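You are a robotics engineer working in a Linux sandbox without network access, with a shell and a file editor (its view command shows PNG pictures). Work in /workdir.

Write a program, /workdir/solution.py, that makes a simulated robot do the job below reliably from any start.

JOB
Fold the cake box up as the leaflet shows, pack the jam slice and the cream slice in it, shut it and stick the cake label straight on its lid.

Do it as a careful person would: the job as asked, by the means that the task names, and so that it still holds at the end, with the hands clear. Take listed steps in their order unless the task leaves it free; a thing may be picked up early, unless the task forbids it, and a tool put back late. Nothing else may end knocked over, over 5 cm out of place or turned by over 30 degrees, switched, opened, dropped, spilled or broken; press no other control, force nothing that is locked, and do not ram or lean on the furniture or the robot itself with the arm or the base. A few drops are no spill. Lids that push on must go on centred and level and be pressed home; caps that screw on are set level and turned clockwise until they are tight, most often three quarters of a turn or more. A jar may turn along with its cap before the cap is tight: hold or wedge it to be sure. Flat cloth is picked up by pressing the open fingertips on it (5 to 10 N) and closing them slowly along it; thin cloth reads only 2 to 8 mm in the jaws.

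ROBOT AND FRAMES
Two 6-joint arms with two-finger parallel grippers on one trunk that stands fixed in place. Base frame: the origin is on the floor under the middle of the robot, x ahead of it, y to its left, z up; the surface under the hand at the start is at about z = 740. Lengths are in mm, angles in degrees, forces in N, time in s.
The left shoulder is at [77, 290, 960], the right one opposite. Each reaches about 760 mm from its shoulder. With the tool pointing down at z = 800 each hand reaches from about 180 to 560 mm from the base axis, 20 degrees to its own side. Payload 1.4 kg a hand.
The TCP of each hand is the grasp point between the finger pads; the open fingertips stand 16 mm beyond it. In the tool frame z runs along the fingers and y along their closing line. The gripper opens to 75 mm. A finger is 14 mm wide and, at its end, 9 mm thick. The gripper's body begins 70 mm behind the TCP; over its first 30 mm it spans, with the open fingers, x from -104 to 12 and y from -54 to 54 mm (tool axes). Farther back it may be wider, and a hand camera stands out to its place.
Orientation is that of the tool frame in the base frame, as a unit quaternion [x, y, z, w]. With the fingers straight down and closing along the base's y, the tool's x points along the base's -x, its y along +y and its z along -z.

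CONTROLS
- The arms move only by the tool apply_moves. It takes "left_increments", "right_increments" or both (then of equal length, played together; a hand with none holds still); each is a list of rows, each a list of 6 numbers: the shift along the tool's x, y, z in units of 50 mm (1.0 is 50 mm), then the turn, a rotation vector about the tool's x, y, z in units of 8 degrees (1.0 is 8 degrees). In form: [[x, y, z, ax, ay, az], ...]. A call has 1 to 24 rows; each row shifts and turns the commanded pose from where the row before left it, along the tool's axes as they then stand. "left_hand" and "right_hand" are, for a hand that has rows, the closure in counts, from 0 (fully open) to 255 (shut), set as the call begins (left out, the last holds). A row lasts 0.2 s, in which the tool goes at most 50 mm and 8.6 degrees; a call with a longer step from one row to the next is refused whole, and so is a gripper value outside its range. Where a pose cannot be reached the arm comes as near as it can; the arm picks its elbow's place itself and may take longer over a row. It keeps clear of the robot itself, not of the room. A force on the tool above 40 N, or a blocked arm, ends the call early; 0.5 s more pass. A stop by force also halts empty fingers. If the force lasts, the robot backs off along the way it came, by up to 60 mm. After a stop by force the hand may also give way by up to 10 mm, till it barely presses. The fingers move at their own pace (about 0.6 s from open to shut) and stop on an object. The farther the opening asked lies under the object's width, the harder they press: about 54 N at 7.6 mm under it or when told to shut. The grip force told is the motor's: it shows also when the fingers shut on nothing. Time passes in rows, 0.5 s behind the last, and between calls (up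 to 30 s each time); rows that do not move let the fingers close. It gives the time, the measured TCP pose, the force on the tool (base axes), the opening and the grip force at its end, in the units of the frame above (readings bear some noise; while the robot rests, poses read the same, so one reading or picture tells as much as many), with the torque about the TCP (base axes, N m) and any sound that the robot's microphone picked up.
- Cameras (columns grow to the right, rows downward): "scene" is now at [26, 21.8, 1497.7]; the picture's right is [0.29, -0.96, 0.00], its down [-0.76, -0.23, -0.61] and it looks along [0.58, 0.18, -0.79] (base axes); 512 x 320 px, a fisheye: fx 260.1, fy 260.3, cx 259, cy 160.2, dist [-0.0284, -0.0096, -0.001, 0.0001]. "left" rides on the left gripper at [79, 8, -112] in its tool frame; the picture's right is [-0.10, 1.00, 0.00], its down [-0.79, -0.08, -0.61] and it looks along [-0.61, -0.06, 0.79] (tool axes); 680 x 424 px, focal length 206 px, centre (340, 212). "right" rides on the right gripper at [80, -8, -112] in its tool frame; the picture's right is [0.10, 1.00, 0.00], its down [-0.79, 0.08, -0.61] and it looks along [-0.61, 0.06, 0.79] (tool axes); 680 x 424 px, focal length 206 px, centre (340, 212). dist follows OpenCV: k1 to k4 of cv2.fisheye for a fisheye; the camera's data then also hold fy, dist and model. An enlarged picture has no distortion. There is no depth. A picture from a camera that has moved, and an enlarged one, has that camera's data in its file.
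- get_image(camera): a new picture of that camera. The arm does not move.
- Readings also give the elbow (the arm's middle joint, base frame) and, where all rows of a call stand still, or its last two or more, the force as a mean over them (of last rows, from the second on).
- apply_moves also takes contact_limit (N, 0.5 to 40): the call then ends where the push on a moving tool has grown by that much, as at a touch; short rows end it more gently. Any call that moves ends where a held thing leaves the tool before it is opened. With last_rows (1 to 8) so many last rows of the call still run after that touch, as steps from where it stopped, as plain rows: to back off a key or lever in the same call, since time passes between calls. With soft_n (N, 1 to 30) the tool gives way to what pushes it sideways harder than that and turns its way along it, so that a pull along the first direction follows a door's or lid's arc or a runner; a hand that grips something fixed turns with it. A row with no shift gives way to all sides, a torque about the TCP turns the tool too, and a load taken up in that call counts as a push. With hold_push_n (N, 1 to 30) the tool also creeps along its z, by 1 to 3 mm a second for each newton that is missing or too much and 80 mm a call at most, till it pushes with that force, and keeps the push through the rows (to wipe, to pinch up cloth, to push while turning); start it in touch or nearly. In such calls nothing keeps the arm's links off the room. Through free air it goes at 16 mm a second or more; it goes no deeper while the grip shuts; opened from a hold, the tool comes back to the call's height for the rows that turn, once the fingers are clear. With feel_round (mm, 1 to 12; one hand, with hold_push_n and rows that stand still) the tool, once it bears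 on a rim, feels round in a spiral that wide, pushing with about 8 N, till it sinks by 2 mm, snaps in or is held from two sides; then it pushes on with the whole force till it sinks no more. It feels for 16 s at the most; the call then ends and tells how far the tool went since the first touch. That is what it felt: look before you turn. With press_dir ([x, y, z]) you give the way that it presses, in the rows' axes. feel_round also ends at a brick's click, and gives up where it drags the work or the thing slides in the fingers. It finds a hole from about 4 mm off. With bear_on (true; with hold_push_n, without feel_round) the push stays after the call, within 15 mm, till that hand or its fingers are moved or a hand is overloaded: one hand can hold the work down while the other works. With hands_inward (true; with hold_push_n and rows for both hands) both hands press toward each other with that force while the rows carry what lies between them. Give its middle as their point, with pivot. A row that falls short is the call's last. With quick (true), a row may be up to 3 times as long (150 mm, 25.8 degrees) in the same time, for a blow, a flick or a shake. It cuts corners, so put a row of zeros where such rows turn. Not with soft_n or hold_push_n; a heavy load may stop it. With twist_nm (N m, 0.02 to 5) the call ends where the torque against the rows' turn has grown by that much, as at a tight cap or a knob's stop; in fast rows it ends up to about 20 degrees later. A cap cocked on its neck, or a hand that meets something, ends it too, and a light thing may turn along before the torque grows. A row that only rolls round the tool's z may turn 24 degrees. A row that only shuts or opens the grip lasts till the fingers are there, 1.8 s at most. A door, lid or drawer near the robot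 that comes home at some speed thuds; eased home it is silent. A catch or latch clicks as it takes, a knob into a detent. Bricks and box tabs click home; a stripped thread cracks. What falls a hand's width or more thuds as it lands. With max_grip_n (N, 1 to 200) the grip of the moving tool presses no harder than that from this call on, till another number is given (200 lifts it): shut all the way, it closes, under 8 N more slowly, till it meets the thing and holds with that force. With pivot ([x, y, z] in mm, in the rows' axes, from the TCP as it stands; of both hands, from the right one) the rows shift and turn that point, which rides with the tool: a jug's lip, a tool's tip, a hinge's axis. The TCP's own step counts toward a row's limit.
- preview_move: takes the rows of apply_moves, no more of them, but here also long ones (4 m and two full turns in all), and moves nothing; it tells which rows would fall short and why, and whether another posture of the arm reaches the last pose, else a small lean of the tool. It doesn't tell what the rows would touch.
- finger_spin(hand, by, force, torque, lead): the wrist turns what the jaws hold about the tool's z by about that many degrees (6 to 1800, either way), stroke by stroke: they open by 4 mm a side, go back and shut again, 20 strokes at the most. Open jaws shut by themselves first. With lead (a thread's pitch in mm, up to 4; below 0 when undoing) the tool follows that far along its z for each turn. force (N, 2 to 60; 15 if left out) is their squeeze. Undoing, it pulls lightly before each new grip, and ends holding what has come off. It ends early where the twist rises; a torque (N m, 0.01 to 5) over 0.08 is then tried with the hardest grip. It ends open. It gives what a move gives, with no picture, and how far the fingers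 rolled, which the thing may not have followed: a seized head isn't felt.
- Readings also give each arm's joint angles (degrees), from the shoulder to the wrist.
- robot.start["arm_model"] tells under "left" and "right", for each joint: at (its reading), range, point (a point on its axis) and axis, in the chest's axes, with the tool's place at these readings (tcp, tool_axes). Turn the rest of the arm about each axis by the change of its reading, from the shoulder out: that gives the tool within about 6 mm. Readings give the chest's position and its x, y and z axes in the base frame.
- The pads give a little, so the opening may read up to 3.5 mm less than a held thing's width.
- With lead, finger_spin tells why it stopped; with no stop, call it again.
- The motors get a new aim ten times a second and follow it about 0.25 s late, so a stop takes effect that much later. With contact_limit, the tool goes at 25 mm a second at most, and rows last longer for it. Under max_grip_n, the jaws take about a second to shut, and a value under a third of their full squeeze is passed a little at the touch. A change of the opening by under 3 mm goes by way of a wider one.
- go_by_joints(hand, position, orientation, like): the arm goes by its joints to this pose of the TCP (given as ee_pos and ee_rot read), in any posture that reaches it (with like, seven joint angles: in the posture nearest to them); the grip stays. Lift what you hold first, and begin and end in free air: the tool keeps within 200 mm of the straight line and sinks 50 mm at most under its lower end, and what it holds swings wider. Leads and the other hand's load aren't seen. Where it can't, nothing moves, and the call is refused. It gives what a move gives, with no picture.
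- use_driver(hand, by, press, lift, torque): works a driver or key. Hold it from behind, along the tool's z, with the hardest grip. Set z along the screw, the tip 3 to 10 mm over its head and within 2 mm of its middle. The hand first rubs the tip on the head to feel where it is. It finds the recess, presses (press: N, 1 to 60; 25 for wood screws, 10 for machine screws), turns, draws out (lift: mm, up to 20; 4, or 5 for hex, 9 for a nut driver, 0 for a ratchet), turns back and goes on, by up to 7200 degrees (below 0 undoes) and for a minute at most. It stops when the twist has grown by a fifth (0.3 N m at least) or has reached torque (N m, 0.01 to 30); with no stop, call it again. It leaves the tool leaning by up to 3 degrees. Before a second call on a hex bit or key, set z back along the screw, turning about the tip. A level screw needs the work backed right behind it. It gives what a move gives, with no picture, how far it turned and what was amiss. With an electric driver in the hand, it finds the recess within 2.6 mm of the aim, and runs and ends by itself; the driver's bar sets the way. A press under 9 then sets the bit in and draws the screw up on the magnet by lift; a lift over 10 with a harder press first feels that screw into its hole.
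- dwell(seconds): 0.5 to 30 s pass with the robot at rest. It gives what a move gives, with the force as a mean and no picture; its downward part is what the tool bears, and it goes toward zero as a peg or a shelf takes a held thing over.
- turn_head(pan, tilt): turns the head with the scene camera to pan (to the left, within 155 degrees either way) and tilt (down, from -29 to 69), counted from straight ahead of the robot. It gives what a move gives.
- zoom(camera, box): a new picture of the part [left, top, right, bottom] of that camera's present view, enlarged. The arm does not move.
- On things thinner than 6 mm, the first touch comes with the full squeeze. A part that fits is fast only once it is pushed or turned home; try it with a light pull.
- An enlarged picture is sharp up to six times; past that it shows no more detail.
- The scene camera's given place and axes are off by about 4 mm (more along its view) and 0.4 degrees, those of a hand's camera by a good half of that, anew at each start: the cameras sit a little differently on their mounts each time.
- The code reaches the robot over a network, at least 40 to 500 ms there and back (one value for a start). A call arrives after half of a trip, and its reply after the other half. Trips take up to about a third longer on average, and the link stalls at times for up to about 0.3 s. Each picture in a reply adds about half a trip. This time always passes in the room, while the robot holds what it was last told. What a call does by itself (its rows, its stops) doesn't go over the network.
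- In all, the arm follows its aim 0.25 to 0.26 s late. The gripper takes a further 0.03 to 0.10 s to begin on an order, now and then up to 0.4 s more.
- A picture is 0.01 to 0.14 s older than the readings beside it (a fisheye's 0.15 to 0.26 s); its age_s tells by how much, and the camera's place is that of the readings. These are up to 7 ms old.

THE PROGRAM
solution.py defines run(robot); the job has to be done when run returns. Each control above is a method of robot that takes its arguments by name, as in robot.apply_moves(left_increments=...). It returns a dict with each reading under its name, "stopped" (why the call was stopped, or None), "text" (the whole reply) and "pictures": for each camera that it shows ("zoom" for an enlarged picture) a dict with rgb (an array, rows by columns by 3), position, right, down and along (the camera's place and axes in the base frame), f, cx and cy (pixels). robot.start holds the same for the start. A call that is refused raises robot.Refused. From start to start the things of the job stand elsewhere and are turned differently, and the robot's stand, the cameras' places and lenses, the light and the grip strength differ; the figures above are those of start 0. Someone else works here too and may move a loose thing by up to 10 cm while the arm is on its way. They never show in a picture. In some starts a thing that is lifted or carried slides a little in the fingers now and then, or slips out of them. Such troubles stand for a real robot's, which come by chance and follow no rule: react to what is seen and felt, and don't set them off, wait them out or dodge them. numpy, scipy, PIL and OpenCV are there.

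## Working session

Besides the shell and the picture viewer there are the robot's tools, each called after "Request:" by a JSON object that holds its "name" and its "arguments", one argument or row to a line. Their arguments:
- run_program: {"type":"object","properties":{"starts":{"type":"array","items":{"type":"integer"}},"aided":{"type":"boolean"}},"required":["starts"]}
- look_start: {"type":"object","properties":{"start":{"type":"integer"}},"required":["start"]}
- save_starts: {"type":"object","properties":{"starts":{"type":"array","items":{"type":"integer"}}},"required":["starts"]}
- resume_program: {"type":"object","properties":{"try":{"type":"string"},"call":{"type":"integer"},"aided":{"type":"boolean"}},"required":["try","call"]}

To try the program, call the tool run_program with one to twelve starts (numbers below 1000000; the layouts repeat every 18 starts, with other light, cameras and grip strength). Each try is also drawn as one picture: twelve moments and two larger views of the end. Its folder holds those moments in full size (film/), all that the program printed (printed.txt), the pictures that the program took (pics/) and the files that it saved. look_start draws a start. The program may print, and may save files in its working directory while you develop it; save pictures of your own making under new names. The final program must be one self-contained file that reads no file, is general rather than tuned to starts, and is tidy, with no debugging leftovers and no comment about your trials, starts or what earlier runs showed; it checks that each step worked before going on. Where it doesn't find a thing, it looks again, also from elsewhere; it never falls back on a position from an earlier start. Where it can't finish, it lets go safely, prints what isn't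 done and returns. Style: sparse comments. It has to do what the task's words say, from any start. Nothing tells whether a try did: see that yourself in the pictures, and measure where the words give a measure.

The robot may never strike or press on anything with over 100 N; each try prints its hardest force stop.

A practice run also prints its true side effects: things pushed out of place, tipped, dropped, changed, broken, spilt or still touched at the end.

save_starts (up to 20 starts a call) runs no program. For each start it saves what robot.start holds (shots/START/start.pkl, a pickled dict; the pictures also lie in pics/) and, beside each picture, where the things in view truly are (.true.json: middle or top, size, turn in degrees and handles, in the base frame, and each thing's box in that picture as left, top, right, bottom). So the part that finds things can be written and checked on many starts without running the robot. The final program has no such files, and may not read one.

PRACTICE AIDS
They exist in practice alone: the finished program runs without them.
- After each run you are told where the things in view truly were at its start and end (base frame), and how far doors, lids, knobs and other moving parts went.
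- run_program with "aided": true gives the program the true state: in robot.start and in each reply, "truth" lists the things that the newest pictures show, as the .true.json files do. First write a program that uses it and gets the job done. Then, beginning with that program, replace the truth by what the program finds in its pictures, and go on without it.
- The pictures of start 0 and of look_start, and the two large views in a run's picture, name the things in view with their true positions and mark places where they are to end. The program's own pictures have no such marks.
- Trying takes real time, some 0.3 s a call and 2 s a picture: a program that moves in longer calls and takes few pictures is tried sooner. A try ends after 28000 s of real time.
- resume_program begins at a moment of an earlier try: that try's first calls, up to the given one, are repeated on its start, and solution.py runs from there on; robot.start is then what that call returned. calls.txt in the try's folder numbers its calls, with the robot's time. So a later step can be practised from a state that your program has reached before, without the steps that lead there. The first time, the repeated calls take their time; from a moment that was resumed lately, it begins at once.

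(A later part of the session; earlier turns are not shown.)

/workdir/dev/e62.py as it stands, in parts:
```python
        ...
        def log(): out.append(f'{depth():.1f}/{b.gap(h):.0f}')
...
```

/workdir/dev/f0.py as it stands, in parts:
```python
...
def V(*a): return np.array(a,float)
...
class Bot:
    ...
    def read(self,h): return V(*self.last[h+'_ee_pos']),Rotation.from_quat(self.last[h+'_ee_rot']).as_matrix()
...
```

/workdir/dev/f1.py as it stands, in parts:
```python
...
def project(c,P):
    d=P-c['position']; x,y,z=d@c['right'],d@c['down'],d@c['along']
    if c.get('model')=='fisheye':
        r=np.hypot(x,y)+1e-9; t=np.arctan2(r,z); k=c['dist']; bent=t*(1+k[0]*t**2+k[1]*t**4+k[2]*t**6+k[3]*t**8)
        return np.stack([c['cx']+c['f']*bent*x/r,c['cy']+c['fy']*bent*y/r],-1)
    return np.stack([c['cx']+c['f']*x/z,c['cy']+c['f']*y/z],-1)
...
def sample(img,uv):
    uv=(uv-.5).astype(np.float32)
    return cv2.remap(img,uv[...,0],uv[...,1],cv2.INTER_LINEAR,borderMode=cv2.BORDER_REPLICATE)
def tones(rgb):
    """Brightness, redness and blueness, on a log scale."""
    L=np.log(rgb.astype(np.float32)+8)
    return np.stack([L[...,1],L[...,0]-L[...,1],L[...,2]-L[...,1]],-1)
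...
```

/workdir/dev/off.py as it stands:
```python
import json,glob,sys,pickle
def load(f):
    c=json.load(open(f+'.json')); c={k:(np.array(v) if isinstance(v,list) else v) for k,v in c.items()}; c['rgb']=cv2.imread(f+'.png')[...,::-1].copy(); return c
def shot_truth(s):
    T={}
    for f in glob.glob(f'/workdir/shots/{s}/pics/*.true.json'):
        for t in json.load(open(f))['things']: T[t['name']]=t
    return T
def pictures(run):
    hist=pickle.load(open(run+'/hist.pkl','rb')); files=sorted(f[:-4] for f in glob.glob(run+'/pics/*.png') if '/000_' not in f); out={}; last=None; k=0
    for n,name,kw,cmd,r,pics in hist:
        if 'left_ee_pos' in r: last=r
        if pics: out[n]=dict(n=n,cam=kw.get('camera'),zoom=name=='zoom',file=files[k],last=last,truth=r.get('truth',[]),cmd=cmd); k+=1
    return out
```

```bash
cd /workdir; for s in 0 1 2 3 4 5 6 8 9 10 12 13; do echo "-- $s"; grep -E '^(T|STUCK|Trace)' runs/088_start$s/log.txt | cut -c1-215; done
```

```text
-- 0
T old21 at 0,0,0 3.6/62 8.1/44 | grip@43 -24,-1,-18 t5 z-8.4 g38.2 | 8@45 -24,-2,-19 t5 z2.5 g38.2 | 40@47 -25,-4,-18 t5 z35.7 g38.2 | up -25,-3,-19 t5 z38.4 g38.2 | off -25,-1,24 t0 z25.0 g58.4
T slow21 at 1,2,-1 3.4/62 3.9/48 4.2/48 4.5/48 5.0/48 | grip@72 -25,-3,-15 t2 z-9.6 g38.1 | 8@74 -25,-1,-15 t3 z2.7 g38.1 | 40@76 -26,-3,-15 t3 z36.5 g38.1 | up -25,-1,-15 t3 z36.2 g38.1 | off -25,0,24 t0 z25.0 g58.
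T slow23.5 at 0,0,-1 4.2/62 9.4/38 | grip@96 -29,-2,-25 t10 z-9.4 g38.4 | 8@98 -29,-3,-24 t11 z0.8 g38.4 | 40@100 -29,-4,-25 t11 z34.5 g38.4 | up -30,-3,-25 t11 z37.5 g38.4 | off -30,-1,23 t2 z24.1 g58.3
T deep21 at 0,4,-1 -1.0/62 -0.2/44 -0.2/44 -0.2/44 -0.0/44 0.4/44 | grip@129 -28,0,-9 t10 z-0.5 g36.7 | 8@131 -40,9,-14 t52 z5.6 g38.8 | 40@133 -38,6,33 t0 z32.6 g38.8 | up -35,7,36 t0 z35.8 g38.8 | off -43,11,20 t0
T old21 at -10,17,11 LOST
-- 1
T old21 at 0,0,0 4.8/62 7.3/44 | grip@43 -24,2,-14 t18 z-7.9 g38.0 | 8@45 -24,1,-11 t25 z2.8 g38.0 | 40@47 -14,-5,13 t54 z35.4 g38.0 | up 2,-13,75 t83 z34.6 g38.0 | off 46,-7,101 t180 z25.9 g57.7
T deep21 at -60,-20,-28 LOST
-- 2
T old21 at 0,0,0 5.2/62 8.9/44 | grip@41 -24,-1,-22 t8 z-9.5 g39.1 | 8@43 -24,-1,-21 t9 z4.9 g39.1 | 40@45 -24,-2,-22 t9 z37.7 g39.1 | up -24,-3,-21 t9 z39.2 g39.1 | off -22,-1,25 t0 z26.5 g58.1
T deep21 at -1,1,-0 4.6/62 5.6/48 5.7/48 5.9/48 6.1/48 6.4/48 | grip@69 -22,-1,-7 t0 z-6.5 g47.4 | 8@72 -21,0,1 t0 z8.0 g38.6 | 40@74 -20,0,36 t0 z36.0 g38.6 | up -19,2,37 t0 z37.2 g38.6 | off -22,-1,26 t0 z26.1 g57
T slow21 at 0,2,-0 3.3/62 5.6/48 6.0/48 10.0/38 | grip@98 -25,-1,-25 t15 z-10.0 g38.3 | 8@100 -25,-1,-24 t15 z3.5 g38.3 | 40@102 -25,-2,-25 t15 z35.0 g38.3 | up -25,-2,-25 t15 z36.7 g38.3 | off -23,0,25 t2 z25.1 g58
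T slow23.5 at -1,2,0 3.5/62 9.8/39 | grip@123 -29,-2,-21 t11 z-9.8 g38.6 | 8@125 -29,-1,-22 t12 z2.8 g38.6 | 40@127 -29,-1,-21 t11 z35.2 g38.6 | up -28,-2,-21 t12 z38.0 g38.6 | off -27,-1,24 t1 z24.9 g58.1
T old21 at -0,3,-1 3.6/63 8.7/44 | grip@147 -25,-1,-21 t5 z-9.5 g38.4 | 8@149 -25,-1,-20 t5 z2.9 g38.4 | 40@151 -25,-1,-20 t5 z35.2 g38.4 | up -25,-3,-20 t5 z37.7 g38.4 | off -22,-1,25 t2 z25.0 g57.3
T deep21 at -2,0,0 4.9/62 8.0/44 9.9/44 | grip@173 -27,-3,-25 t10 z-10.0 g39.1 | 8@175 -27,-1,-25 t10 z2.5 g39.1 | 40@177 -27,-2,-25 t10 z34.6 g39.1 | up -27,-2,-26 t10 z37.3 g39.1 | off -23,0,23 t1 z24.3 g58.3
T slow21 at -0,4,-0 4.0/62 9.9/38 | grip@198 -26,-2,-23 t2 z-9.9 g37.8 | 8@200 -26,-2,-22 t2 z2.9 g37.8 | 40@202 -26,-2,-22 t2 z34.2 g37.8 | up -26,-3,-22 t2 z37.4 g37.8 | off -24,0,25 t1 z24.9 g58.0
T slow23.5 at -1,-1,-0 4.9/62 9.8/39 | grip@224 -26,-3,-23 t17 z-9.8 g38.7 | 8@226 -27,-4,-23 t17 z4.8 g38.7 | 40@228 -26,-3,-23 t17 z36.1 g38.7 | up -26,-3,-22 t17 z38.5 g38.7 | off -25,-2,26 t0 z26.4 g57.6
T old21 at -1,2,0 4.4/62 7.9/44 | grip@249 -24,-1,-17 t5 z-8.5 g38.4 | 8@251 -25,-3,-18 t6 z4.4 g38.4 | 40@253 -26,-3,-19 t6 z36.0 g38.4 | up -24,-2,-18 t6 z37.7 g38.4 | off -23,-1,26 t0 z26.1 g58.1
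T deep21 at -1,0,-0 3.3/62 4.7/48 4.9/48 5.1/48 5.4/48 5.6/48 | grip@278 -21,-1,-5 t0 z-5.6 g47.0 | 8@281 -25,-2,-7 t20 z5.2 g38.6 | 40@283 -20,-1,6 t52 z36.4 g38.6 | up -19,-1,8 t47 z38.3 g38.6 | off 40,2,102 t180 
T slow21 at -59,-18,-25 LOST
-- 3
T deep21 at 0,0,0 -1.0/62 0.7/44 0.9/44 1.5/44 1.5/44 1.7/43 | grip@52 -16,4,-8 t37 z-2.1 g38.7 | 8@54 -14,5,5 t0 z4.8 g38.5 | 40@56 -16,4,33 t0 z32.8 g38.5 | up -12,4,35 t0 z34.8 g38.5 | off -14,3,25 t0 z24.6 g58.0
T slow23.5 at -7,-4,2 5.9/62 10.0/38 | grip@77 -27,-2,-19 t13 z-10.0 g38.1 | 8@79 -27,-1,-18 t13 z-0.1 g38.1 | 40@81 -27,-1,-17 t13 z32.5 g38.1 | up -26,-2,-18 t13 z36.1 g38.1 | off -26,-1,23 t2 z24.0 g57.8
T old21 at -2,4,-1 4.5/62 8.3/44 | grip@102 -28,-1,-20 t2 z-9.4 g38.2 | 8@104 -28,-2,-19 t3 z-0.5 g38.2 | 40@106 -29,-3,-19 t3 z32.6 g38.2 | up -28,-2,-20 t3 z35.2 g38.2 | off -25,-1,21 t1 z21.2 g58.3
T slow21 at -0,2,-0 4.3/62 9.9/38 | grip@127 -27,-1,-23 t18 z-9.9 g37.7 | 8@129 -28,-2,-22 t18 z-0.6 g37.7 | 40@131 -29,-2,-22 t17 z32.6 g37.7 | up -29,-2,-23 t17 z34.4 g37.7 | off -29,1,23 t1 z23.4 g58.0
T deep21 at -1,9,-0 LOST
-- 4
T deep21 at 0,0,0 5.1/62 4.9/47 4.8/47 4.9/47 5.2/47 5.5/47 | grip@47 -17,1,-7 t0 z-6.0 g47.2 | 8@50 -16,2,2 t11 z9.6 g41.2 | 40@52 -16,-3,18 t43 z35.1 g38.2 | up -16,-3,20 t48 z37.8 g38.2 | off -14,5,27 t0 z26.7 g5
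T slow23.5 at -9,-3,-14 0.6/62 1.4/38 1.6/38 1.7/38 1.8/38 | grip@79 -17,-6,1 t0 z-1.8 g38.3 | 8@81 -20,0,8 t0 z7.8 g38.2 | 40@83 -19,-3,36 t0 z36.2 g38.2 | up -18,-6,39 t0 z38.8 g38.2 | off -15,8,25 t0 z24.9 g58.3
T old21 at -9,-2,-14 0.5/62 0.9/48 1.1/48 1.8/45 2.0/45 | grip@111 -25,-9,-19 t46 z-1.9 g38.5 | 8@113 -22,-6,10 t0 z9.5 g38.4 | 40@115 -24,-6,33 t0 z32.7 g38.4 | up -26,-10,31 t0 z31.2 g38.4 | off -22,3,21 t0 z21.1 
T slow21 at -3,6,-16 0.5/62 0.9/48 0.8/48 1.2/48 1.1/48 | grip@143 -23,0,-8 t13 z-1.6 g38.0 | 8@145 -23,1,-5 t19 z6.8 g38.0 | 40@147 -21,3,6 t40 z30.3 g38.0 | up -21,6,8 t43 z33.6 g38.0 | off -2,17,65 t64 z22.4 g57.
T deep21 at -14,-41,6 LOST
-- 5
T old21 at 0,0,0 3.8/62 6.2/44 9.7/44 | grip@43 -21,-4,-16 t3 z-9.7 g38.0 | 8@45 -21,-4,-15 t4 z5.9 g38.0 | 40@47 -20,-4,-15 t4 z37.9 g38.0 | up -21,-4,-16 t5 z40.6 g38.0 | off -21,0,27 t0 z27.3 g58.0
T slow21 at -2,1,1 4.8/62 7.7/48 11.5/38 | grip@70 -20,0,-22 t6 z-11.4 g38.1 | 8@72 -20,-2,-22 t6 z4.5 g38.2 | 40@74 -19,-2,-22 t6 z37.3 g38.2 | up -19,-2,-22 t5 z39.6 g38.2 | off -23,-2,27 t2 z27.2 g58.0
T deep21 at 1,2,-4 0.9/61 2.0/44 2.4/44 2.7/44 2.8/44 3.1/44 | grip@103 -27,0,-9 t0 z-3.4 g38.8 | 8@105 -25,6,3 t0 z2.9 g38.7 | 40@107 -24,7,34 t0 z34.2 g38.7 | up -24,7,36 t0 z35.9 g38.7 | off -28,11,25 t0 z25.0 g5
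T slow23.5 at -9,7,-4 3.8/61 6.2/48 6.5/48 7.5/48 9.2/48 | grip@131 -29,-1,-9 t0 z-9.2 g47.1 | 8@134 -30,-2,-13 t8 z5.0 g37.9 | 40@136 -29,-4,-13 t8 z36.7 g37.9 | up -29,-4,-14 t8 z40.5 g37.9 | off -32,-1,26 t2 z27.
T old21 at -1,2,0 3.9/62 7.1/44 | grip@155 -24,-3,-17 t8 z-7.1 g39.2 | 8@157 -24,-4,-17 t9 z4.9 g39.2 | 40@159 -24,-5,-17 t9 z36.8 g39.2 | up -24,-4,-18 t9 z40.3 g39.2 | off -27,2,26 t1 z26.5 g58.1
T slow21 at -3,3,1 4.5/62 6.8/48 7.2/48 7.5/48 11.7/38 | grip@183 -23,-3,-25 t5 z-11.6 g38.0 | 8@185 -23,-4,-23 t4 z4.9 g37.7 | 40@187 -23,-4,-23 t4 z37.2 g37.7 | up -22,-5,-23 t4 z37.9 g37.7 | off -23,1,27 t0 z26.9
T deep21 at -2,-1,0 3.7/61 6.8/44 9.8/44 | grip@209 -21,-3,-14 t2 z-9.8 g38.8 | 8@211 -21,-4,-14 t2 z4.2 g38.8 | 40@213 -21,-4,-13 t2 z35.7 g38.8 | up -21,-3,-14 t2 z37.5 g38.8 | off -21,-1,28 t0 z27.7 g58.0
T slow23.5 at -2,2,0 4.0/62 11.0/39 | grip@234 -28,-4,-20 t8 z-11.0 g38.9 | 8@236 -28,-5,-20 t8 z4.2 g38.9 | 40@238 -28,-4,-20 t8 z35.9 g38.9 | up -27,-3,-21 t7 z39.5 g38.9 | off -26,0,25 t1 z26.1 g57.6
T old21 at -2,2,0 4.0/62 8.0/42 | grip@259 -24,-4,-30 t12 z-8.3 g38.6 | 8@261 -25,-4,-30 t12 z3.9 g38.6 | 40@263 -24,-3,-30 t12 z34.9 g38.6 | up -24,-4,-31 t12 z38.6 g38.6 | off -23,-1,24 t2 z25.6 g57.6
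T slow21 at -2,2,-0 3.8/62 10.7/38 | grip@284 -23,-4,-24 t3 z-10.7 g38.0 | 8@286 -23,-4,-24 t3 z3.7 g38.0 | 40@288 -23,-4,-24 t3 z36.2 g38.0 | up -22,-3,-25 t4 z35.4 g38.0 | off -21,-2,25 t0 z24.7 g58.3
T deep21 at -1,-2,0 4.6/62 8.1/44 10.6/44 | grip@310 -22,-5,-22 t5 z-10.4 g41.2 | 8@312 -22,-1,-26 t13 z5.6 g36.4 | 40@314 -18,-8,36 t0 z36.3 g39.0 | up -19,-10,37 t0 z37.3 g39.0 | off 7,-3,63 t84 z25.6 g57.8
T slow23.5 at -4,-42,-28 LOST
-- 6
T slow23.5 at 0,0,0 3.7/62 9.0/39 | grip@45 -17,2,-24 t11 z-9.0 g38.6 | 8@47 -17,2,-23 t10 z3.5 g38.6 | 40@49 -16,1,-24 t10 z34.5 g38.6 | up -15,0,-24 t11 z35.5 g38.6 | off -19,2,27 t0 z27.3 g57.3
T deep21 at 2,2,-8 -1.7/63 -1.3/44 -1.5/44 -1.3/44 -1.2/44 -1.0/44 | grip@77 -16,-4,2 t1 z0.8 g38.4 | 8@79 -13,0,15 t1 z14.2 g38.2 | 40@81 -13,0,40 t1 z39.7 g38.2 | up -17,0,34 t1 z33.7 g38.2 | off -21,1,25 t0 z25.0
T slow21 at 3,1,-8 -1.6/62 -1.0/53 -1.3/53 -0.9/53 -0.8/53 | grip@108 -15,-5,2 t2 z0.9 g39.0 | 8@110 -13,-1,13 t2 z12.2 g38.9 | 40@112 -15,-2,39 t2 z39.2 g38.9 | up -16,-1,35 t2 z34.6 g38.9 | off -18,-3,25 t0 z25.2 
T old21 at 6,-1,-3 -2.1/62 -1.6/48 -1.5/48 -1.4/48 -1.2/48 | grip@140 -12,-5,2 t0 z1.7 g37.4 | 8@142 -5,0,6 t0 z5.7 g38.0 | 40@144 -6,0,32 t0 z31.6 g38.0 | up -7,0,34 t0 z33.6 g38.0 | off -7,-2,24 t0 z24.0 g58.2
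T slow23.5 at 8,-6,-1 4.5/62 8.7/38 | grip@166 -20,3,-21 t9 z-8.7 g38.4 | 8@168 -21,3,-20 t9 z-0.1 g38.5 | 40@170 -20,2,-21 t9 z31.0 g38.5 | up -20,2,-20 t9 z33.8 g38.5 | off -15,4,21 t0 z21.1 g58.4
T deep21 at 0,0,-0 5.6/62 6.2/48 6.3/48 6.4/48 6.5/48 6.6/48 | grip@196 -17,0,-7 t0 z-6.9 g47.0 | 8@199 -17,3,0 t0 z8.3 g39.0 | 40@201 33,-32,73 t112 z35.4 g38.2 | up 62,-47,112 t180 z36.3 g38.2 | off 67,-47,100 t18
T slow21 at -20,37,9 LOST
-- 8
T deep21 at 0,0,0 4.5/62 9.0/44 9.1/44 | grip@46 -24,4,-21 t7 z-9.3 g38.2 | 8@48 -25,4,-21 t8 z2.6 g38.4 | 40@50 -25,4,-22 t8 z35.3 g38.4 | up -25,5,-23 t8 z36.4 g38.4 | off -23,-1,23 t0 z24.5 g58.6
T slow23.5 at 1,3,0 4.0/62 9.1/39 | grip@71 -28,4,-24 t19 z-9.3 g38.9 | 8@73 -28,3,-24 t19 z2.2 g38.9 | 40@75 -29,3,-23 t18 z34.7 g38.9 | up -28,4,-24 t18 z36.6 g38.9 | off -29,-2,24 t2 z25.3 g58.0
T old21 at 2,5,-0 4.7/62 9.0/44 | grip@97 -26,4,-19 t10 z-9.0 g38.8 | 8@99 -27,4,-19 t11 z2.7 g38.8 | 40@101 -26,3,-20 t10 z36.5 g38.8 | up -26,4,-19 t10 z39.4 g38.8 | off -25,1,25 t1 z26.6 g58.0
T slow21 at -1,1,0 4.4/62 9.2/48 | grip@121 -19,2,-10 t0 z-9.2 g47.2 | 8@124 -22,4,0 t0 z6.8 g38.0 | 40@126 -19,1,37 t0 z37.0 g38.0 | up -20,2,38 t0 z38.6 g38.0 | off -20,3,24 t0 z24.2 g57.7
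T deep21 at -2,-0,0 4.2/62 6.0/44 7.6/44 9.3/44 | grip@150 -25,3,-21 t7 z-9.6 g38.5 | 8@152 -24,3,-21 t8 z4.2 g38.5 | 40@154 -24,2,-22 t8 z35.4 g38.5 | up -24,3,-22 t8 z38.4 g38.5 | off -22,3,27 t1 z27.5 g57.8
T slow23.5 at -3,3,2 4.6/62 9.4/39 | grip@176 -28,3,-20 t7 z-9.4 g38.6 | 8@178 -27,3,-20 t7 z1.8 g38.6 | 40@180 -28,3,-20 t7 z33.6 g38.6 | up -27,3,-21 t7 z38.4 g38.6 | off -26,0,26 t2 z25.6 g57.4
T old21 at -1,3,0 4.7/61 8.8/44 | grip@201 -27,3,-23 t9 z-8.8 g38.3 | 8@203 -27,1,-23 t9 z2.5 g38.3 | 40@205 -27,2,-23 t9 z33.7 g38.3 | up -27,2,-22 t9 z38.4 g38.3 | off -23,1,25 t2 z25.4 g58.3
T slow21 at -2,2,0 4.7/62 9.2/38 | grip@227 -23,3,-23 t17 z-9.2 g38.3 | 8@229 -23,2,-22 t16 z3.9 g38.3 | 40@231 -22,1,-22 t16 z35.5 g38.3 | up -23,2,-22 t17 z37.3 g38.3 | off -20,2,25 t1 z24.7 g58.5
T deep21 at -2,0,1 3.9/63 8.4/45 8.8/44 9.3/44 | grip@254 -23,3,-23 t10 z-9.4 g38.5 | 8@256 -23,2,-23 t10 z3.0 g38.7 | 40@258 -23,2,-22 t10 z34.4 g38.7 | up -23,2,-23 t11 z36.1 g38.7 | off -20,2,24 t1 z23.6 g57.4
T slow23.5 at -1,2,-1 3.3/62 9.0/38 | grip@279 -31,4,-20 t11 z-9.0 g37.9 | 8@281 -31,3,-19 t11 z2.5 g38.2 | 40@283 -31,3,-20 t11 z34.0 g38.2 | up -31,4,-20 t11 z38.1 g38.2 | off -28,1,24 t1 z25.2 g58.0
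T old21 at -1,6,1 3.9/62 7.5/44 | grip@302 -29,4,-18 t5 z-8.7 g38.1 | 8@304 -29,2,-18 t5 z3.9 g38.1 | 40@306 -30,2,-19 t5 z35.3 g38.1 | up -29,3,-19 t5 z36.4 g38.1 | off -26,2,26 t0 z26.0 g58.2
T slow21 at 1,1,0 -1.4/62 10.2/38 | grip@330 -20,1,-23 t7 z-10.2 g38.4 | 8@332 -19,2,-22 t6 z1.7 g38.5 | 40@334 -21,3,-23 t7 z35.3 g38.5 | up -20,2,-23 t6 z36.2 g38.5 | off -20,4,24 t1 z24.0 g58.4
-- 9
T old21 at 0,0,0 3.9/62 6.5/44 | grip@43 -23,0,-15 t28 z-8.6 g37.2 | 8@45 -20,1,-3 t20 z4.8 g37.9 | 40@47 -19,3,37 t0 z36.7 g37.9 | up -18,4,39 t0 z39.0 g37.9 | off 40,4,102 t180 z26.8 g58.1
T slow23.5 at -15,20,1 LOST
-- 10
T deep21 at 0,0,0 4.7/62 7.2/44 9.7/44 | grip@44 -22,0,-20 t5 z-10.8 g37.7 | 8@46 -23,-1,-19 t5 z5.6 g37.7 | 40@48 -22,-1,-20 t5 z34.5 g37.7 | up -22,-2,-20 t6 z39.3 g37.7 | off -20,-2,25 t0 z25.6 g57.7
T slow23.5 at 2,1,-1 3.9/62 11.0/38 | grip@70 -24,-1,-20 t4 z-11.1 g38.1 | 8@72 -23,-2,-20 t4 z5.5 g38.1 | 40@74 -24,-3,-20 t3 z36.4 g38.1 | up -23,-1,-20 t3 z38.3 g38.1 | off -23,2,26 t0 z26.1 g58.1
T slow21 at 0,-1,1 4.1/62 10.7/38 | grip@95 -25,0,-25 t5 z-10.7 g38.1 | 8@97 -25,-1,-25 t5 z4.3 g38.1 | 40@99 -25,-1,-25 t5 z36.4 g38.1 | up -25,-2,-25 t5 z38.6 g38.1 | off -22,0,28 t2 z27.8 g58.5
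T old21 at 0,3,0 3.6/62 4.1/47 4.4/47 5.0/47 5.6/47 | grip@122 -20,0,-6 t1 z-5.9 g47.2 | 8@125 -23,-2,-7 t22 z6.2 g38.2 | 40@127 -21,-3,1 t40 z38.4 g38.2 | up -18,-2,6 t50 z39.1 g38.2 | off -22,-4,28 t1 z27.9 g58.2
T deep21 at 4,-0,-4 3.3/62 7.6/45 9.7/45 | grip@149 -22,-2,-26 t8 z-10.8 g41.3 | 8@151 -24,-2,-31 t9 z7.8 g37.6 | 40@153 -24,-2,-36 t25 z38.6 g40.1 | up -24,-2,-40 t32 z37.4 g38.3 | off -25,0,27 t0 z27.1 g58.4
T slow23.5 at -0,4,2 4.4/62 6.6/48 6.9/48 8.0/48 10.1/48 | grip@178 -25,0,-19 t8 z-11.7 g37.9 | 8@180 -26,-2,-18 t8 z4.3 g37.9 | 40@182 -26,-2,-18 t8 z36.7 g37.9 | up -25,-2,-18 t8 z39.7 g37.9 | off -21,-1,26 t2 z25
T slow21 at -0,-3,1 3.8/62 10.9/39 | grip@203 -23,-1,-18 t8 z-10.9 g38.9 | 8@205 -23,-3,-18 t8 z5.9 g38.9 | 40@207 -23,-1,-18 t8 z37.0 g38.9 | up -23,-2,-19 t8 z38.9 g38.9 | off -20,-1,26 t0 z27.6 g57.8
T old21 at 0,1,-0 4.4/62 7.7/44 | grip@228 -23,0,-18 t12 z-8.5 g38.8 | 8@230 -24,-2,-18 t12 z5.3 g38.8 | 40@232 -24,-1,-18 t12 z36.4 g38.8 | up -24,-2,-18 t13 z39.4 g38.8 | off -23,-1,27 t2 z27.6 g58.0
T deep21 at -0,4,-1 3.8/62 7.2/44 10.1/44 | grip@254 -24,-2,-20 t5 z-10.2 g38.8 | 8@256 -24,-2,-20 t4 z5.3 g38.8 | 40@258 -24,-2,-19 t4 z37.6 g38.8 | up -24,-2,-20 t4 z40.1 g38.8 | off -23,-1,26 t2 z26.8 g58.3
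T slow23.5 at 1,0,-1 5.5/62 10.8/38 | grip@280 -24,0,-20 t5 z-10.8 g37.7 | 8@282 -24,-2,-20 t5 z4.9 g37.7 | 40@284 -25,-2,-19 t5 z36.8 g37.7 | up -24,-2,-20 t5 z38.2 g37.7 | off -21,-1,28 t1 z28.0 g57.7
T slow21 at 1,-1,0 4.9/62 10.8/39 | grip@305 -21,0,-8 t15 z-10.8 g38.7 | 8@307 -17,3,5 t0 z5.1 g38.7 | 40@309 -17,3,35 t0 z35.4 g38.7 | up -18,4,37 t0 z37.3 g38.7 | off 9,25,67 t106 z25.6 g57.9
T old21 at -23,-55,12 LOST
-- 12
T slow21 at 0,0,0 4.1/62 10.3/39 | grip@44 -23,-1,-21 t11 z-10.3 g38.9 | 8@46 -23,-1,-21 t11 z4.8 g38.7 | 40@48 -23,-2,-21 t11 z36.0 g38.7 | up -22,-3,-21 t12 z40.7 g38.7 | off -21,0,28 t0 z28.3 g57.2
T slow23.5 at -2,2,-1 3.6/62 10.2/38 | grip@70 -28,0,-25 t7 z-10.2 g38.2 | 8@72 -28,1,-25 t7 z4.9 g38.2 | 40@74 -27,0,-25 t7 z37.0 g38.2 | up -28,-1,-24 t7 z39.8 g38.2 | off -23,1,25 t2 z25.9 g58.0
T old21 at -1,0,1 5.6/62 9.0/44 | grip@95 -23,0,-18 t14 z-9.2 g38.2 | 8@97 -23,0,-19 t14 z4.4 g38.2 | 40@99 -23,0,-18 t14 z36.6 g38.2 | up -23,-1,-19 t14 z38.3 g38.2 | off -20,2,24 t1 z26.1 g57.8
T deep21 at -1,2,-1 0.2/62 0.4/44 0.6/44 0.7/44 0.9/45 1.4/45 | grip@129 -17,-4,-5 t9 z-1.5 g38.6 | 8@131 -17,-6,3 t0 z3.0 g38.3 | 40@133 -15,-6,32 t0 z32.1 g38.3 | up -15,-5,35 t0 z34.5 g38.3 | off -37,-6,8 t0 z8.7
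T slow21 at 4,1,-1 3.6/62 9.9/39 | grip@154 -26,-1,-21 t12 z-9.9 g38.7 | 8@156 -27,-2,-21 t11 z-10.4 g38.7 | 40@158 -27,-2,-21 t12 z18.6 g38.7 | up -26,-3,-21 t13 z20.9 g38.7 | off -38,-3,9 t1 z9.8 g57.7
T slow23.5 at -1,7,-0 3.7/62 10.6/38 | grip@180 -29,-2,-22 t3 z-10.6 g38.2 | 8@182 -31,-3,-22 t2 z-10.4 g38.2 | 40@184 -30,-2,-22 t3 z17.5 g38.1 | up -29,-3,-23 t4 z20.5 g38.1 | off -47,-3,9 t0 z9.1 g58.3
T old21 at 0,8,-0 LOST
-- 13
T slow21 at 0,0,0 3.8/62 9.2/39 | grip@44 -25,0,-21 t11 z-9.2 g38.7 | 8@46 -25,-1,-20 t11 z3.9 g38.7 | 40@48 -25,-1,-20 t11 z34.9 g38.7 | up -25,-1,-21 t11 z36.7 g38.7 | off -30,-1,25 t1 z26.7 g58.3
T deep21 at 2,9,2 LOST
```

```bash
cd /workdir; cat dev/mq.py; python3 dev/mq.py 6 255 150 425 310 1.5 088/0:98,100,133 088/2:125,127,283 088/5:134,136,314 088/1:45,47 088/10:125,127,151,153,182 088/4:145,147 088/8:279,281,283 088/6:168,170,199
```

```text
# cropped montage: python3 dev/mq.py cols x0 y0 x1 y1 scale RUN/START:n,n ...
import sys,pickle,cv2,numpy as np
exec(open('/workdir/dev/off.py').read())
cols,x0,y0,x1,y1=map(int,sys.argv[1:6]); k=float(sys.argv[6]); T=[]
for a in sys.argv[7:]:
    r,ns=a.split(':'); P=pictures('/workdir/runs/'+r.replace('/','_start'))
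    for n in map(int,ns.split(',')):
        n=max(k for k in P if k<=n); im=cv2.resize(cv2.imread(P[n]['file']+'.png')[y0:y1,x0:x1],None,fx=k,fy=k,interpolation=cv2.INTER_CUBIC); cv2.putText(im,f'{r} {n}',(4,16),0,.5,(0,255,255),1); T.append(im)
while len(T)%cols: T.append(T[0]*0)
cv2.imwrite('/workdir/pics/m.png',np.vstack([np.hstack(T[i:i+cols]) for i in range(0,len(T),cols)]))
```

View /workdir/pics/m.png

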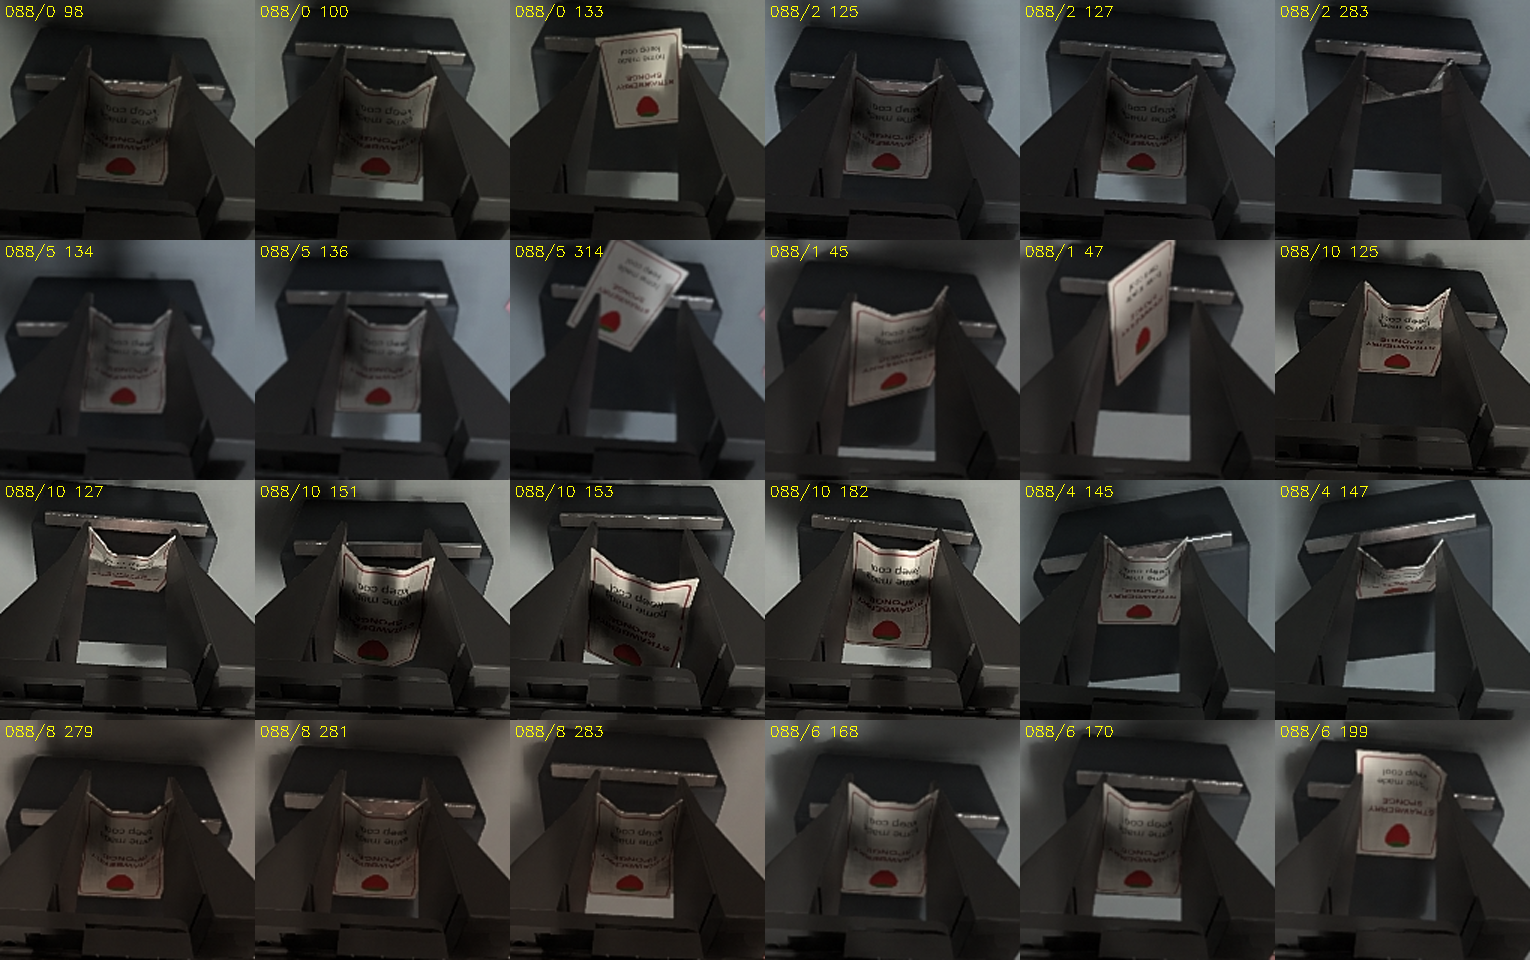

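```bash
cd /workdir; cat dev/off.py; cat > dev/lh.py <<'EOF'
import sys,pickle,cv2,numpy as np,re,json
exec(open('/workdir/dev/off.py').read())
rows=[]
for s in (0,1,2,3,4,5,6,8,9,10,12,13):
    d=f'/workdir/runs/088_start{s}'; P=pictures(d); H={h[0]:h for h in pickle.load(open(d+'/hist.pkl','rb'))}
    for l in open(d+'/log.txt'):
        m=re.findall(r'\| (8|40)@(\d+) (-?\d+),(-?\d+),(-?\d+) t(\d+)',l); up=re.search(r'\| up (-?\d+),(-?\d+),(-?\d+) t(\d+)',l)
        if len(m)<2: continue
        out=[]
        for tag,n,x,y,z,t in m:
            n=int(n); c=dict(H[n][5]['right']); c['rgb']=cv2.imread(P[n]['file']+'.png')[...,::-1]; r=H[n][4]; tp=V(*r['right_ee_pos']); tR=Rotation.from_quat(r['right_ee_rot']).as_matrix()
            y_,z_=np.meshgrid(np.arange(-14,14.1,1),np.arange(-40,60.1,1)); G=np.stack([-45+0*y_,y_,z_],-1)
            red=cv2.blur(tones(sample(c['rgb'],project(c,tp+G@tR.T)))[...,1],(9,7)); k=red.argmax()
            out+=[16-z_.flat[k],y_.flat[k],round(float(red.max()-np.median(red)),2)]
        rows.append((int(up[3]),int(up[4]),s,m[0][1],*out))
rows.sort()
for r in rows: print(*[f'{x:g}' if not isinstance(x,str) else x for x in r],end=' | ')
EOF
OMP_NUM_THREADS=1 python3 dev/lh.py
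```

```text
import json,glob,sys,pickle
def load(f):
    c=json.load(open(f+'.json')); c={k:(np.array(v) if isinstance(v,list) else v) for k,v in c.items()}; c['rgb']=cv2.imread(f+'.png')[...,::-1].copy(); return c
def shot_truth(s):
    T={}
    for f in glob.glob(f'/workdir/shots/{s}/pics/*.true.json'):
        for t in json.load(open(f))['things']: T[t['name']]=t
    return T
def pictures(run):
    hist=pickle.load(open(run+'/hist.pkl','rb')); files=sorted(f[:-4] for f in glob.glob(run+'/pics/*.png') if '/000_' not in f); out={}; last=None; k=0
    for n,name,kw,cmd,r,pics in hist:
        if 'left_ee_pos' in r: last=r
        if pics: out[n]=dict(n=n,cam=kw.get('camera'),zoom=name=='zoom',file=files[k],last=last,truth=r.get('truth',[]),cmd=cmd); k+=1
    return outTraceback (most recent call last):
  File "/workdir/dev/lh.py", line 11, in <module>
    n=int(n); c=dict(H[n][5]['right']); c['rgb']=cv2.imread(P[n]['file']+'.png')[...,::-1]; r=H[n][4]; tp=V(*r['right_ee_pos']); tR=Rotation.from_quat(r['right_ee_rot']).as_matrix()
                                                                                                          ^
NameError: name 'V' is not defined
```

```bash
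cd /workdir; sed -i "2i exec(open('/workdir/dev/f0.py').read()); exec(open('/workdir/dev/f1.py').read())" dev/lh.py; sed -i "s/c=dict(H\[n\]\[5\]\['right'\]); c\['rgb'\]=cv2.imread(P\[n\]\['file'\]+'.png')\[...,::-1\]; r=H\[n\]\[4\]/c=load(P[n]['file']); r=P[n]['last']/; s/^for r in rows: .*/for r in rows: print(r[0],*[f'{x:g}' for x in (r[4],r[6],r[7],r[9])],end=' | ')/" dev/lh.py; OMP_NUM_THREADS=1 python3 dev/lh.py
```

```text
-40 26 0.88 28 0.89 | -31 30 0.82 30 0.81 | -26 27 0.92 28 0.94 | -25 27 1.01 27 0.99 | -25 20 1.04 20 1.02 | -25 25 0.98 25 0.94 | -25 22 0.89 22 0.86 | -24 29 0.95 29 0.94 | -24 28 1.07 29 1.07 | -24 25 0.93 25 0.94 | -23 30 0.96 30 0.93 | -23 29 0.96 30 0.99 | -23 25 1.05 26 1.06 | -23 21 1.11 22 1.07 | -23 21 1.06 21 1.04 | -23 22 0.87 22 0.87 | -22 27 0.96 27 0.99 | -22 24 1.08 24 1.04 | -22 21 1.11 22 1.06 | -22 24 1.04 24 1.02 | -22 24 1.05 24 1.04 | -22 21 1.11 21 1.11 | -21 27 1.05 27 1.07 | -21 23 1.09 23 1.07 | -21 19 1.02 20 1.02 | -21 19 0.99 19 0.94 | -21 23 0.96 23 0.95 | -21 18 1.02 18 0.98 | -21 21 0.95 20 0.95 | -20 28 1.04 27 1.01 | -20 19 1.04 19 1.04 | -20 20 1.03 20 1.03 | -20 21 1.04 22 1.03 | -20 15 1.07 15 1.07 | -20 15 1.06 15 1.05 | -20 21 1.03 21 1.02 | -20 24 1.02 24 1 | -19 16 1.06 16 1.06 | -19 23 1.15 23 1.11 | -19 12 1.09 11 1.09 | -19 19 1.07 19 1.06 | -19 15 0.95 15 0.97 | -18 19 1.05 20 1.05 | -18 13 1.09 13 1.07 | -18 19 1.03 18 1.02 | -18 17 1 17 0.98 | -18 12 1.06 12 1.03 | -16 15 1.1 15 1.09 | -15 15 1.07 15 1.08 | -14 16 1.13 16 1.11 | -14 18 1 19 0.98 | 6 -9 1.12 -26 0.55 | 8 2 1.06 -17 0.38 | 8 0 1.08 52 0.09 | 20 -14 1.3 -23 1.2 | 31 -9 1.33 -29 1.38 | 34 -23 1.28 -44 0.81 | 34 -22 1.33 -44 1.01 | 35 -20 1.27 -44 1.21 | 35 -9 1.24 -44 1.39 | 35 -20 1.32 -44 1.36 | 36 21 0.25 -24 1.33 | 36 -2 1.25 -32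 1.36 | 37 -13 1.22 -41 1.34 | 37 30 0.91 -44 1.38 | 37 -19 1.24 -44 0.34 | 38 -12 1.28 -44 1.35 | 39 -9 1.29 -38 1.41 | 39 -2 1.11 -44 1.3 | 75 7 0.99 -30 0.89 | 112 -12 1.27 52 0.08 | 
```

```bash
cd /workdir; cat dev/fake3.py
```

```text
"""dry run: python3 dev/fake3.py SHOT [from-step regex to print]"""
import sys,glob,os,pickle,json,collections,re
shot=int(sys.argv[1]); TRUTH={}
for f in glob.glob(f'/workdir/shots/{shot}/pics/*.true.json'):
    for t in json.load(open(f))['things']: TRUTH[t['name']]=t
last=pickle.load(open(f'/workdir/shots/{shot}/start.pkl','rb'))
EDGE=[268,316,220,262,312,196,316,224,260,268,268,216,220,304,312,316,320,224][shot]
exec(''.join(open(f'/workdir/dev/f{i}.py').read() for i in range(4))); JP,JA,Q0,QLO,QHI,Rot=JOINT_AT,JOINT_AXIS,Q_REF,Q_MIN,Q_MAX,Rotation
exec(open('/workdir/dev/geo2.py').read())
ALL={}; STEP=['']; GEO={}; TOUCH=[()]
class Fake:
    class Refused(Exception): pass
    def __init__(s):
        s.cmd={h:(V(*last[h+'_ee_pos']),Rot.from_quat(last[h+'_ee_rot']).as_matrix()) for h in HANDS}; s.gap={h:last[h+'_finger_gap'] for h in HANDS}; s.start=s.rep(); s.rows=0
    def rep(s):
        r=dict(text='',stopped=None,clock=0,pictures={})
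        for h in HANDS: p,R=s.cmd[h]; r.update({h+'_ee_pos':p,h+'_ee_rot':Rot.from_matrix(R).as_quat(),h+'_finger_gap':s.gap[h]})
        return r
    def apply_moves(s,**kw):
        W={}
        for h in HANDS:
            if h+'_hand' in kw: s.gap[h]=max(75*(1-kw[h+'_hand']/255),40*(kw.get('max_grip_n')==8 and 'side_wall' not in STEP[0]))
        for i in range(max(len(kw.get(h+'_increments',[])) for h in HANDS)):
            s.rows+=1
            for h in HANDS:
                if h+'_increments' in kw:
                    r=V(*kw[h+'_increments'][i]); p,R=s.cmd[h]; s.cmd[h]=(p+R@r[:3]*50,R@expm(r[3:]*8))
                    if norm(r[:3])>1.001 or norm(r[3:])>1.075: W['step']=(0,i)
                    q,e=ik(h,*s.cmd[h]); m=np.minimum(q-QLO,QHI-q)
                    if e>.5 or m.min()<2: W[h+' reach']=min(W.get(h+' reach',(9,)),(round(float(m.min()-e),1),i,list(np.round(q).astype(int).tolist())))
        warn(W); r=s.rep()
        if 'side_wall' in STEP[0] and kw.get('max_grip_n')==5: r['text']='click'
        return r
    def __getattr__(s,n): return lambda **k:s.rep()
def dev_plan(b,T,kw):
    s=b.robot; W={}; cur={h:b.aim[h][:2] for h in HANDS}; gap={h:75*(1-kw[h+'_hand']/255) if h+'_hand' in kw else s.gap[h] for h in HANDS}
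    def put(k,*v): W[k]=min(W.get(k,(99,)),v)
    for k in range(max(len(t) for t in T.values())):
        nx={h:T[h][min(k,len(T[h])-1)][:2] if h in T else cur[h] for h in HANDS}
        n=int(max(norm(nx[h][0]-cur[h][0])/25+norm(logm(nx[h][1]@cur[h][1].T))/12 for h in HANDS))+1
        for f in np.arange(1,n+1)/n:
            S={}; q={}
            for h in HANDS:
                q[h],e=ik(h,cur[h][0]*(1-f)+nx[h][0]*f,expm(logm(nx[h][1]@cur[h][1].T)*f)@cur[h][1]); S[h]=a=spheres(h,q[h],gap[h])
                if e>.5: put('P '+h+' reach',-round(e),k)
                m=len(WR)+len(BODY); z=a[:m,2]-a[:m,3]-742
                if z.min()<4: put('P '+h+' table',round(z.min()),k,part(z.argmin()))
                d=deck(a)
                if d[0]<4: put('P '+h+' deck',round(d[0]),k,d[1])
                l=TRUTH['cake label']; Bf=rot(Z,l['yaw']); c=np.abs((a[:,:3]-V(*l['centre'][:2],777)-Bf@V(0,49,0))@Bf)-(60,59,38); d=np.linalg.norm(np.maximum(c,0),axis=1)-a[:,3]
                if d.min()<6 and 'label' not in STEP[0]: put('P '+h+' feeder',round(d.min()),k,part(d.argmin()))
            if b.O is not None:
                for h in T:
                    for nm,v in card_hits(*fk(h,q[h])[:2],gap[h],b.O,b.B,GEO).items():
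                        if nm not in TOUCH[0]: put(h[0]+'>'+nm,*v,k)
            d=clear(*S.values())
            if d[0]<6: put('P arms',round(d[0]),k,*d[1:])
        cur=nx
    warn(W)
def warn(W):
    if not W: return
    f=sys._getframe(); ls=[]
    while f:
        if f.f_code.co_filename=='<string>': ls.append((f.f_code.co_name,f.f_lineno))
        f=f.f_back
    ls=[l for l in ls[::-1] if l[0] not in('run','attempt','fold_box','pack_slices','shut_box','label_box','path','move','call','go','grip','pin','release','within_reach','against','follow','rest','aside','stow')] or[('',0)]
    D=ALL.setdefault(STEP[0],{})
    for k,v in W.items():
        if k not in D or v[0]<D[k][0]: D[k]=(*v,f'{ls[-1][0]}:{ls[-1][1]-N01}')
N01=sum(len(open(f'/workdir/dev/f{i}.py').readlines()) for i in range(2))
def note(*a,**k):
    if a[0]=='==': STEP[0]=' '.join(map(str,(len(ALL),*a[1:]))); ALL[STEP[0]]={}
def touch(b,*a,**k): TOUCH[0]=a; GEO.update(k)
def dev_lean(b,h,lean):
    if lean: warn({h+' LEAN':(-lean,)})
def dev_upset(b,step,e): print('UPSET',step.__name__,e)
st=peek=tell=glance=dev_call=unmoved=lambda *a,**k:None
close_look=lambda b,h,n:b.things[n][0]
Bot.hand_view=lambda s,h:(None,)
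moved=lambda b:False
def look(b,*away):
    b.aside(*away); b.A={n:GEO.get(n,0) for n in HINGES}; O,B=b.O,b.B; b.sight=type('S',(),{'c':None})
    return (lambda *p:O+B@V(*p)),*B.T[:2]
def confirm(b,*away,**k): look(b,*away)
def find(c,name,near,reach,yaw,g=None): return (1 if g else 0),near,yaw
def locate(b,name): b.stow('right' if name==LABEL else 'left'); return b.things[name]
def calibrate(b):
    t=TRUTH['cake box']; b.stow(*HANDS); b.O=V(*t['centre'][:2],740); b.B=rot(Z,t['yaw']); b.table=dict(edge=EDGE,foot=EDGE+(368 if shot==7 else 395),wall={0:552,4:592,7:476,14:532,16:624}.get(shot,500))
    for n in(*SLICES,LABEL): b.things[n]=(V(*TRUTH[n]['centre'][:2],767 if n in SLICES else 815),TRUTH[n]['yaw'])
Bot.settle=lambda *a,**k:None
Bot.pose=lambda s,h:s.aim[h][:2]
F=Fake(); run(F)
for k,v in ALL.items():
    if v and re.search(sys.argv[2] if sys.argv[2:] else '',k): print(k,'|',*[a+' '+','.join(map(str,b)).replace(' ','')+';' for a,b in v.items()])
print('dry run done',F.rows,'rows')
```

```bash
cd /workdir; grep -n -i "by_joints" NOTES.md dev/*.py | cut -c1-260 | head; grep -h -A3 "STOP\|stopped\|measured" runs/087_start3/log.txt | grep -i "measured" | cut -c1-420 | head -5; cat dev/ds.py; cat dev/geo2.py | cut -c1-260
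```

```text
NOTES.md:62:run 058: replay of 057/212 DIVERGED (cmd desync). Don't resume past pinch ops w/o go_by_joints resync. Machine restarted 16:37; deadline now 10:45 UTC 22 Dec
dev/s2.py:17:        p,R=b.cmd[h]; b.call('go_by_joints',hand=h,position=[*map(float,p)],orientation=[*map(float,Rot.from_matrix(R).as_quat())],like=list(b.last[h+'_joint angles'])); b.cmd[h]=(p,R)
dev/sol_083.py:538:        p,R=b.cmd[h]; b.call('go_by_joints',hand=h,position=[*map(float,p)],orientation=[*map(float,Rot.from_matrix(R).as_quat())],like=list(b.last[h+'_joint angles'])); b.cmd[h]=(p,R)
  [275] ['stopped in row 4 (right hand): the held thing left the tool; the commanded pose is now the measured one']
  [286] ['stopped in row 1 (right hand): the held thing left the tool; the commanded pose is now the measured one']
  [389] ['stopped in row 4 (left hand): the held thing left the tool; the commanded pose is now the measured one']
  [392] ['stopped in row 3 (left hand): the held thing left the tool; the commanded pose is now the measured one']
import pickle,sys,numpy as np
exec(open('/workdir/dev/f0.py').read()); np.set_printoptions(precision=1,suppress=True,linewidth=200)
for a in sys.argv[1:]:
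  r_,lo,hi=a.split(':'); H=pickle.load(open('/workdir/runs/'+r_.replace('/','_start')+'/hist.pkl','rb')); print(a)
  for n,name,kw,cmd,r,pics in H:
    if int(lo)<=n<=int(hi) and 'left_ee_pos' in r and name!='zoom':
        print(n,''.join(k[0] for k in kw if 'incr' in k),*[x for h in HANDS for x in(V(*r[h+'_ee_pos']).round(),V(*r[h+'_ee_pos'])-cmd[h][0],logm(Rotation.from_quat(r[h+'_ee_rot']).as_matrix()@cmd[h][1].T),r[h+'_finger_gap'],'|')],(r['stopped'] or '')[:12])
def links(h,q):
    m=V(1,1 if h=='left' else -1,1); pts=JP*m; ax=JA*(m if h=='left' else -m); R=np.eye(3); F=[]
    for j in range(6):
        Q=expm(ax[j]*(q[j]-Q0[j])); o=pts[j].copy()
        pts[j:]=(pts[j:]-o)@Q.T+o; ax[j:]=ax[j:]@Q.T; R=Q@R
        F.append((o,R*m))
    return F[2:]
WR=[(0,0,0,0,40),(0,60,0,30,38),(0,120,0,50,36),(0,180,5,55,37),(0,245,0,60,35),(1,1,-35,-13,30),(1,1,20,0,30),(1,63,1,-50,39),(1,68,-5,-76,34),(1,74,0,-81,31),(2,-31,-10,-6,27),(2,-45,-3,-16,31),(2,20,8,5,43)]
BODY=[(x,y,z,5) for x in np.linspace(-101,8,8) for y in np.linspace(-48,48,7) for z in(-76,-98) if abs(y)<(45 if x<-90 else 99)]+[(-44,0,-115,32),(-44,0,-135,32)]+[(79+a,b,-112+c,8) for a in(-10,10) for b in(-12,12) for c in(-12,8)]+[(52,0,-122,9),(25,0,-115,9
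FING=[(x,y,z,3) for z in np.linspace(13,-68,10) for x in np.linspace(4.5,-4.5-.8*(13-z),5) for y in(3,5+.06*(13-z))]
def spheres(h,q,gap):
    F=links(h,q); p,R=fk(h,q)[:2]; W=np.array([[*(F[l][0]+F[l][1]@V(x,y,z)),r] for l,x,y,z,r in WR])
    f=np.array(FING); T=np.vstack([BODY,f+(0,gap/2,0,0),(f+(0,gap/2,0,0))*(1,-1,1,1)])
    return np.vstack([W,np.c_[p+T[:,:3]@R.T,T[:,3]]])
def clear(a,b):
    d=np.linalg.norm(a[:,None,:3]-b[None,:,:3],axis=-1)-a[:,3][:,None]-b[:,3]; i,j=np.unravel_index(d.argmin(),d.shape); return d[i,j],part(i),part(j)
def part(i): return 'arm%d'%WR[i][0] if i<len(WR) else 'cam' if len(WR)+len(BODY)-10<=i<len(WR)+len(BODY) else 'body' if i<len(WR)+len(BODY) else 'fing'
def deck(a):
    d=np.hypot(np.maximum(a[:,0]-166,0),np.maximum(a[:,2]-866,0))-a[:,3]; return d.min(),part(d.argmin())
FTIP=[(x,y,z,1.5) for z in np.linspace(14.5,-68,22) for x in np.linspace(6,-6-.8*(14.5-z),int(3+(14.5-z)/7)) for y in(1.5,6.5+.3*(14.5-z))]
def hand_cloud(p,R,gap):
    f=np.array(FTIP); T=np.vstack([BODY,f+(0,gap/2,0,0),(f+(0,gap/2,0,0))*(1,-1,1,1)])
    return p+T[:,:3]@R.T,T
def card_hits(p,R,gap,O,B,A,margin=2,skip=8):
    P,T=hand_cloud(p,R,gap); P=(P-O)@B; out={}
    for name,(Q,t) in fold(A).items():
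        poly=np.array(PANELS[name][3],float); L=(P-t)@Q; a=poly; d=np.roll(poly,-1,0)-a; ok=(d**2).sum(1)>0; a,d=a[ok],d[ok]
        w=L[:,None,:2]-a; s=np.clip((w*d).sum(-1)/(d*d).sum(-1),0,1); e=np.linalg.norm(w-s[...,None]*d,axis=-1).min(1)
        cr=((a[:,1]>L[:,1:2])!=(a[:,1]+d[:,1]>L[:,1:2]))&(w[...,0]<w[...,1]*d[:,0]/np.where(d[:,1]==0,1e-9,d[:,1])); e[cr.sum(1)%2==1]=0
        D=np.hypot(e,L[:,2])-.75-T[:,3]; D[T[:,2]>16-skip]=99; i=D.argmin()
        if D[i]<margin: out[name]=(int(round(D[i])),'up%d'%(16-T[i,2]))
    return out
```

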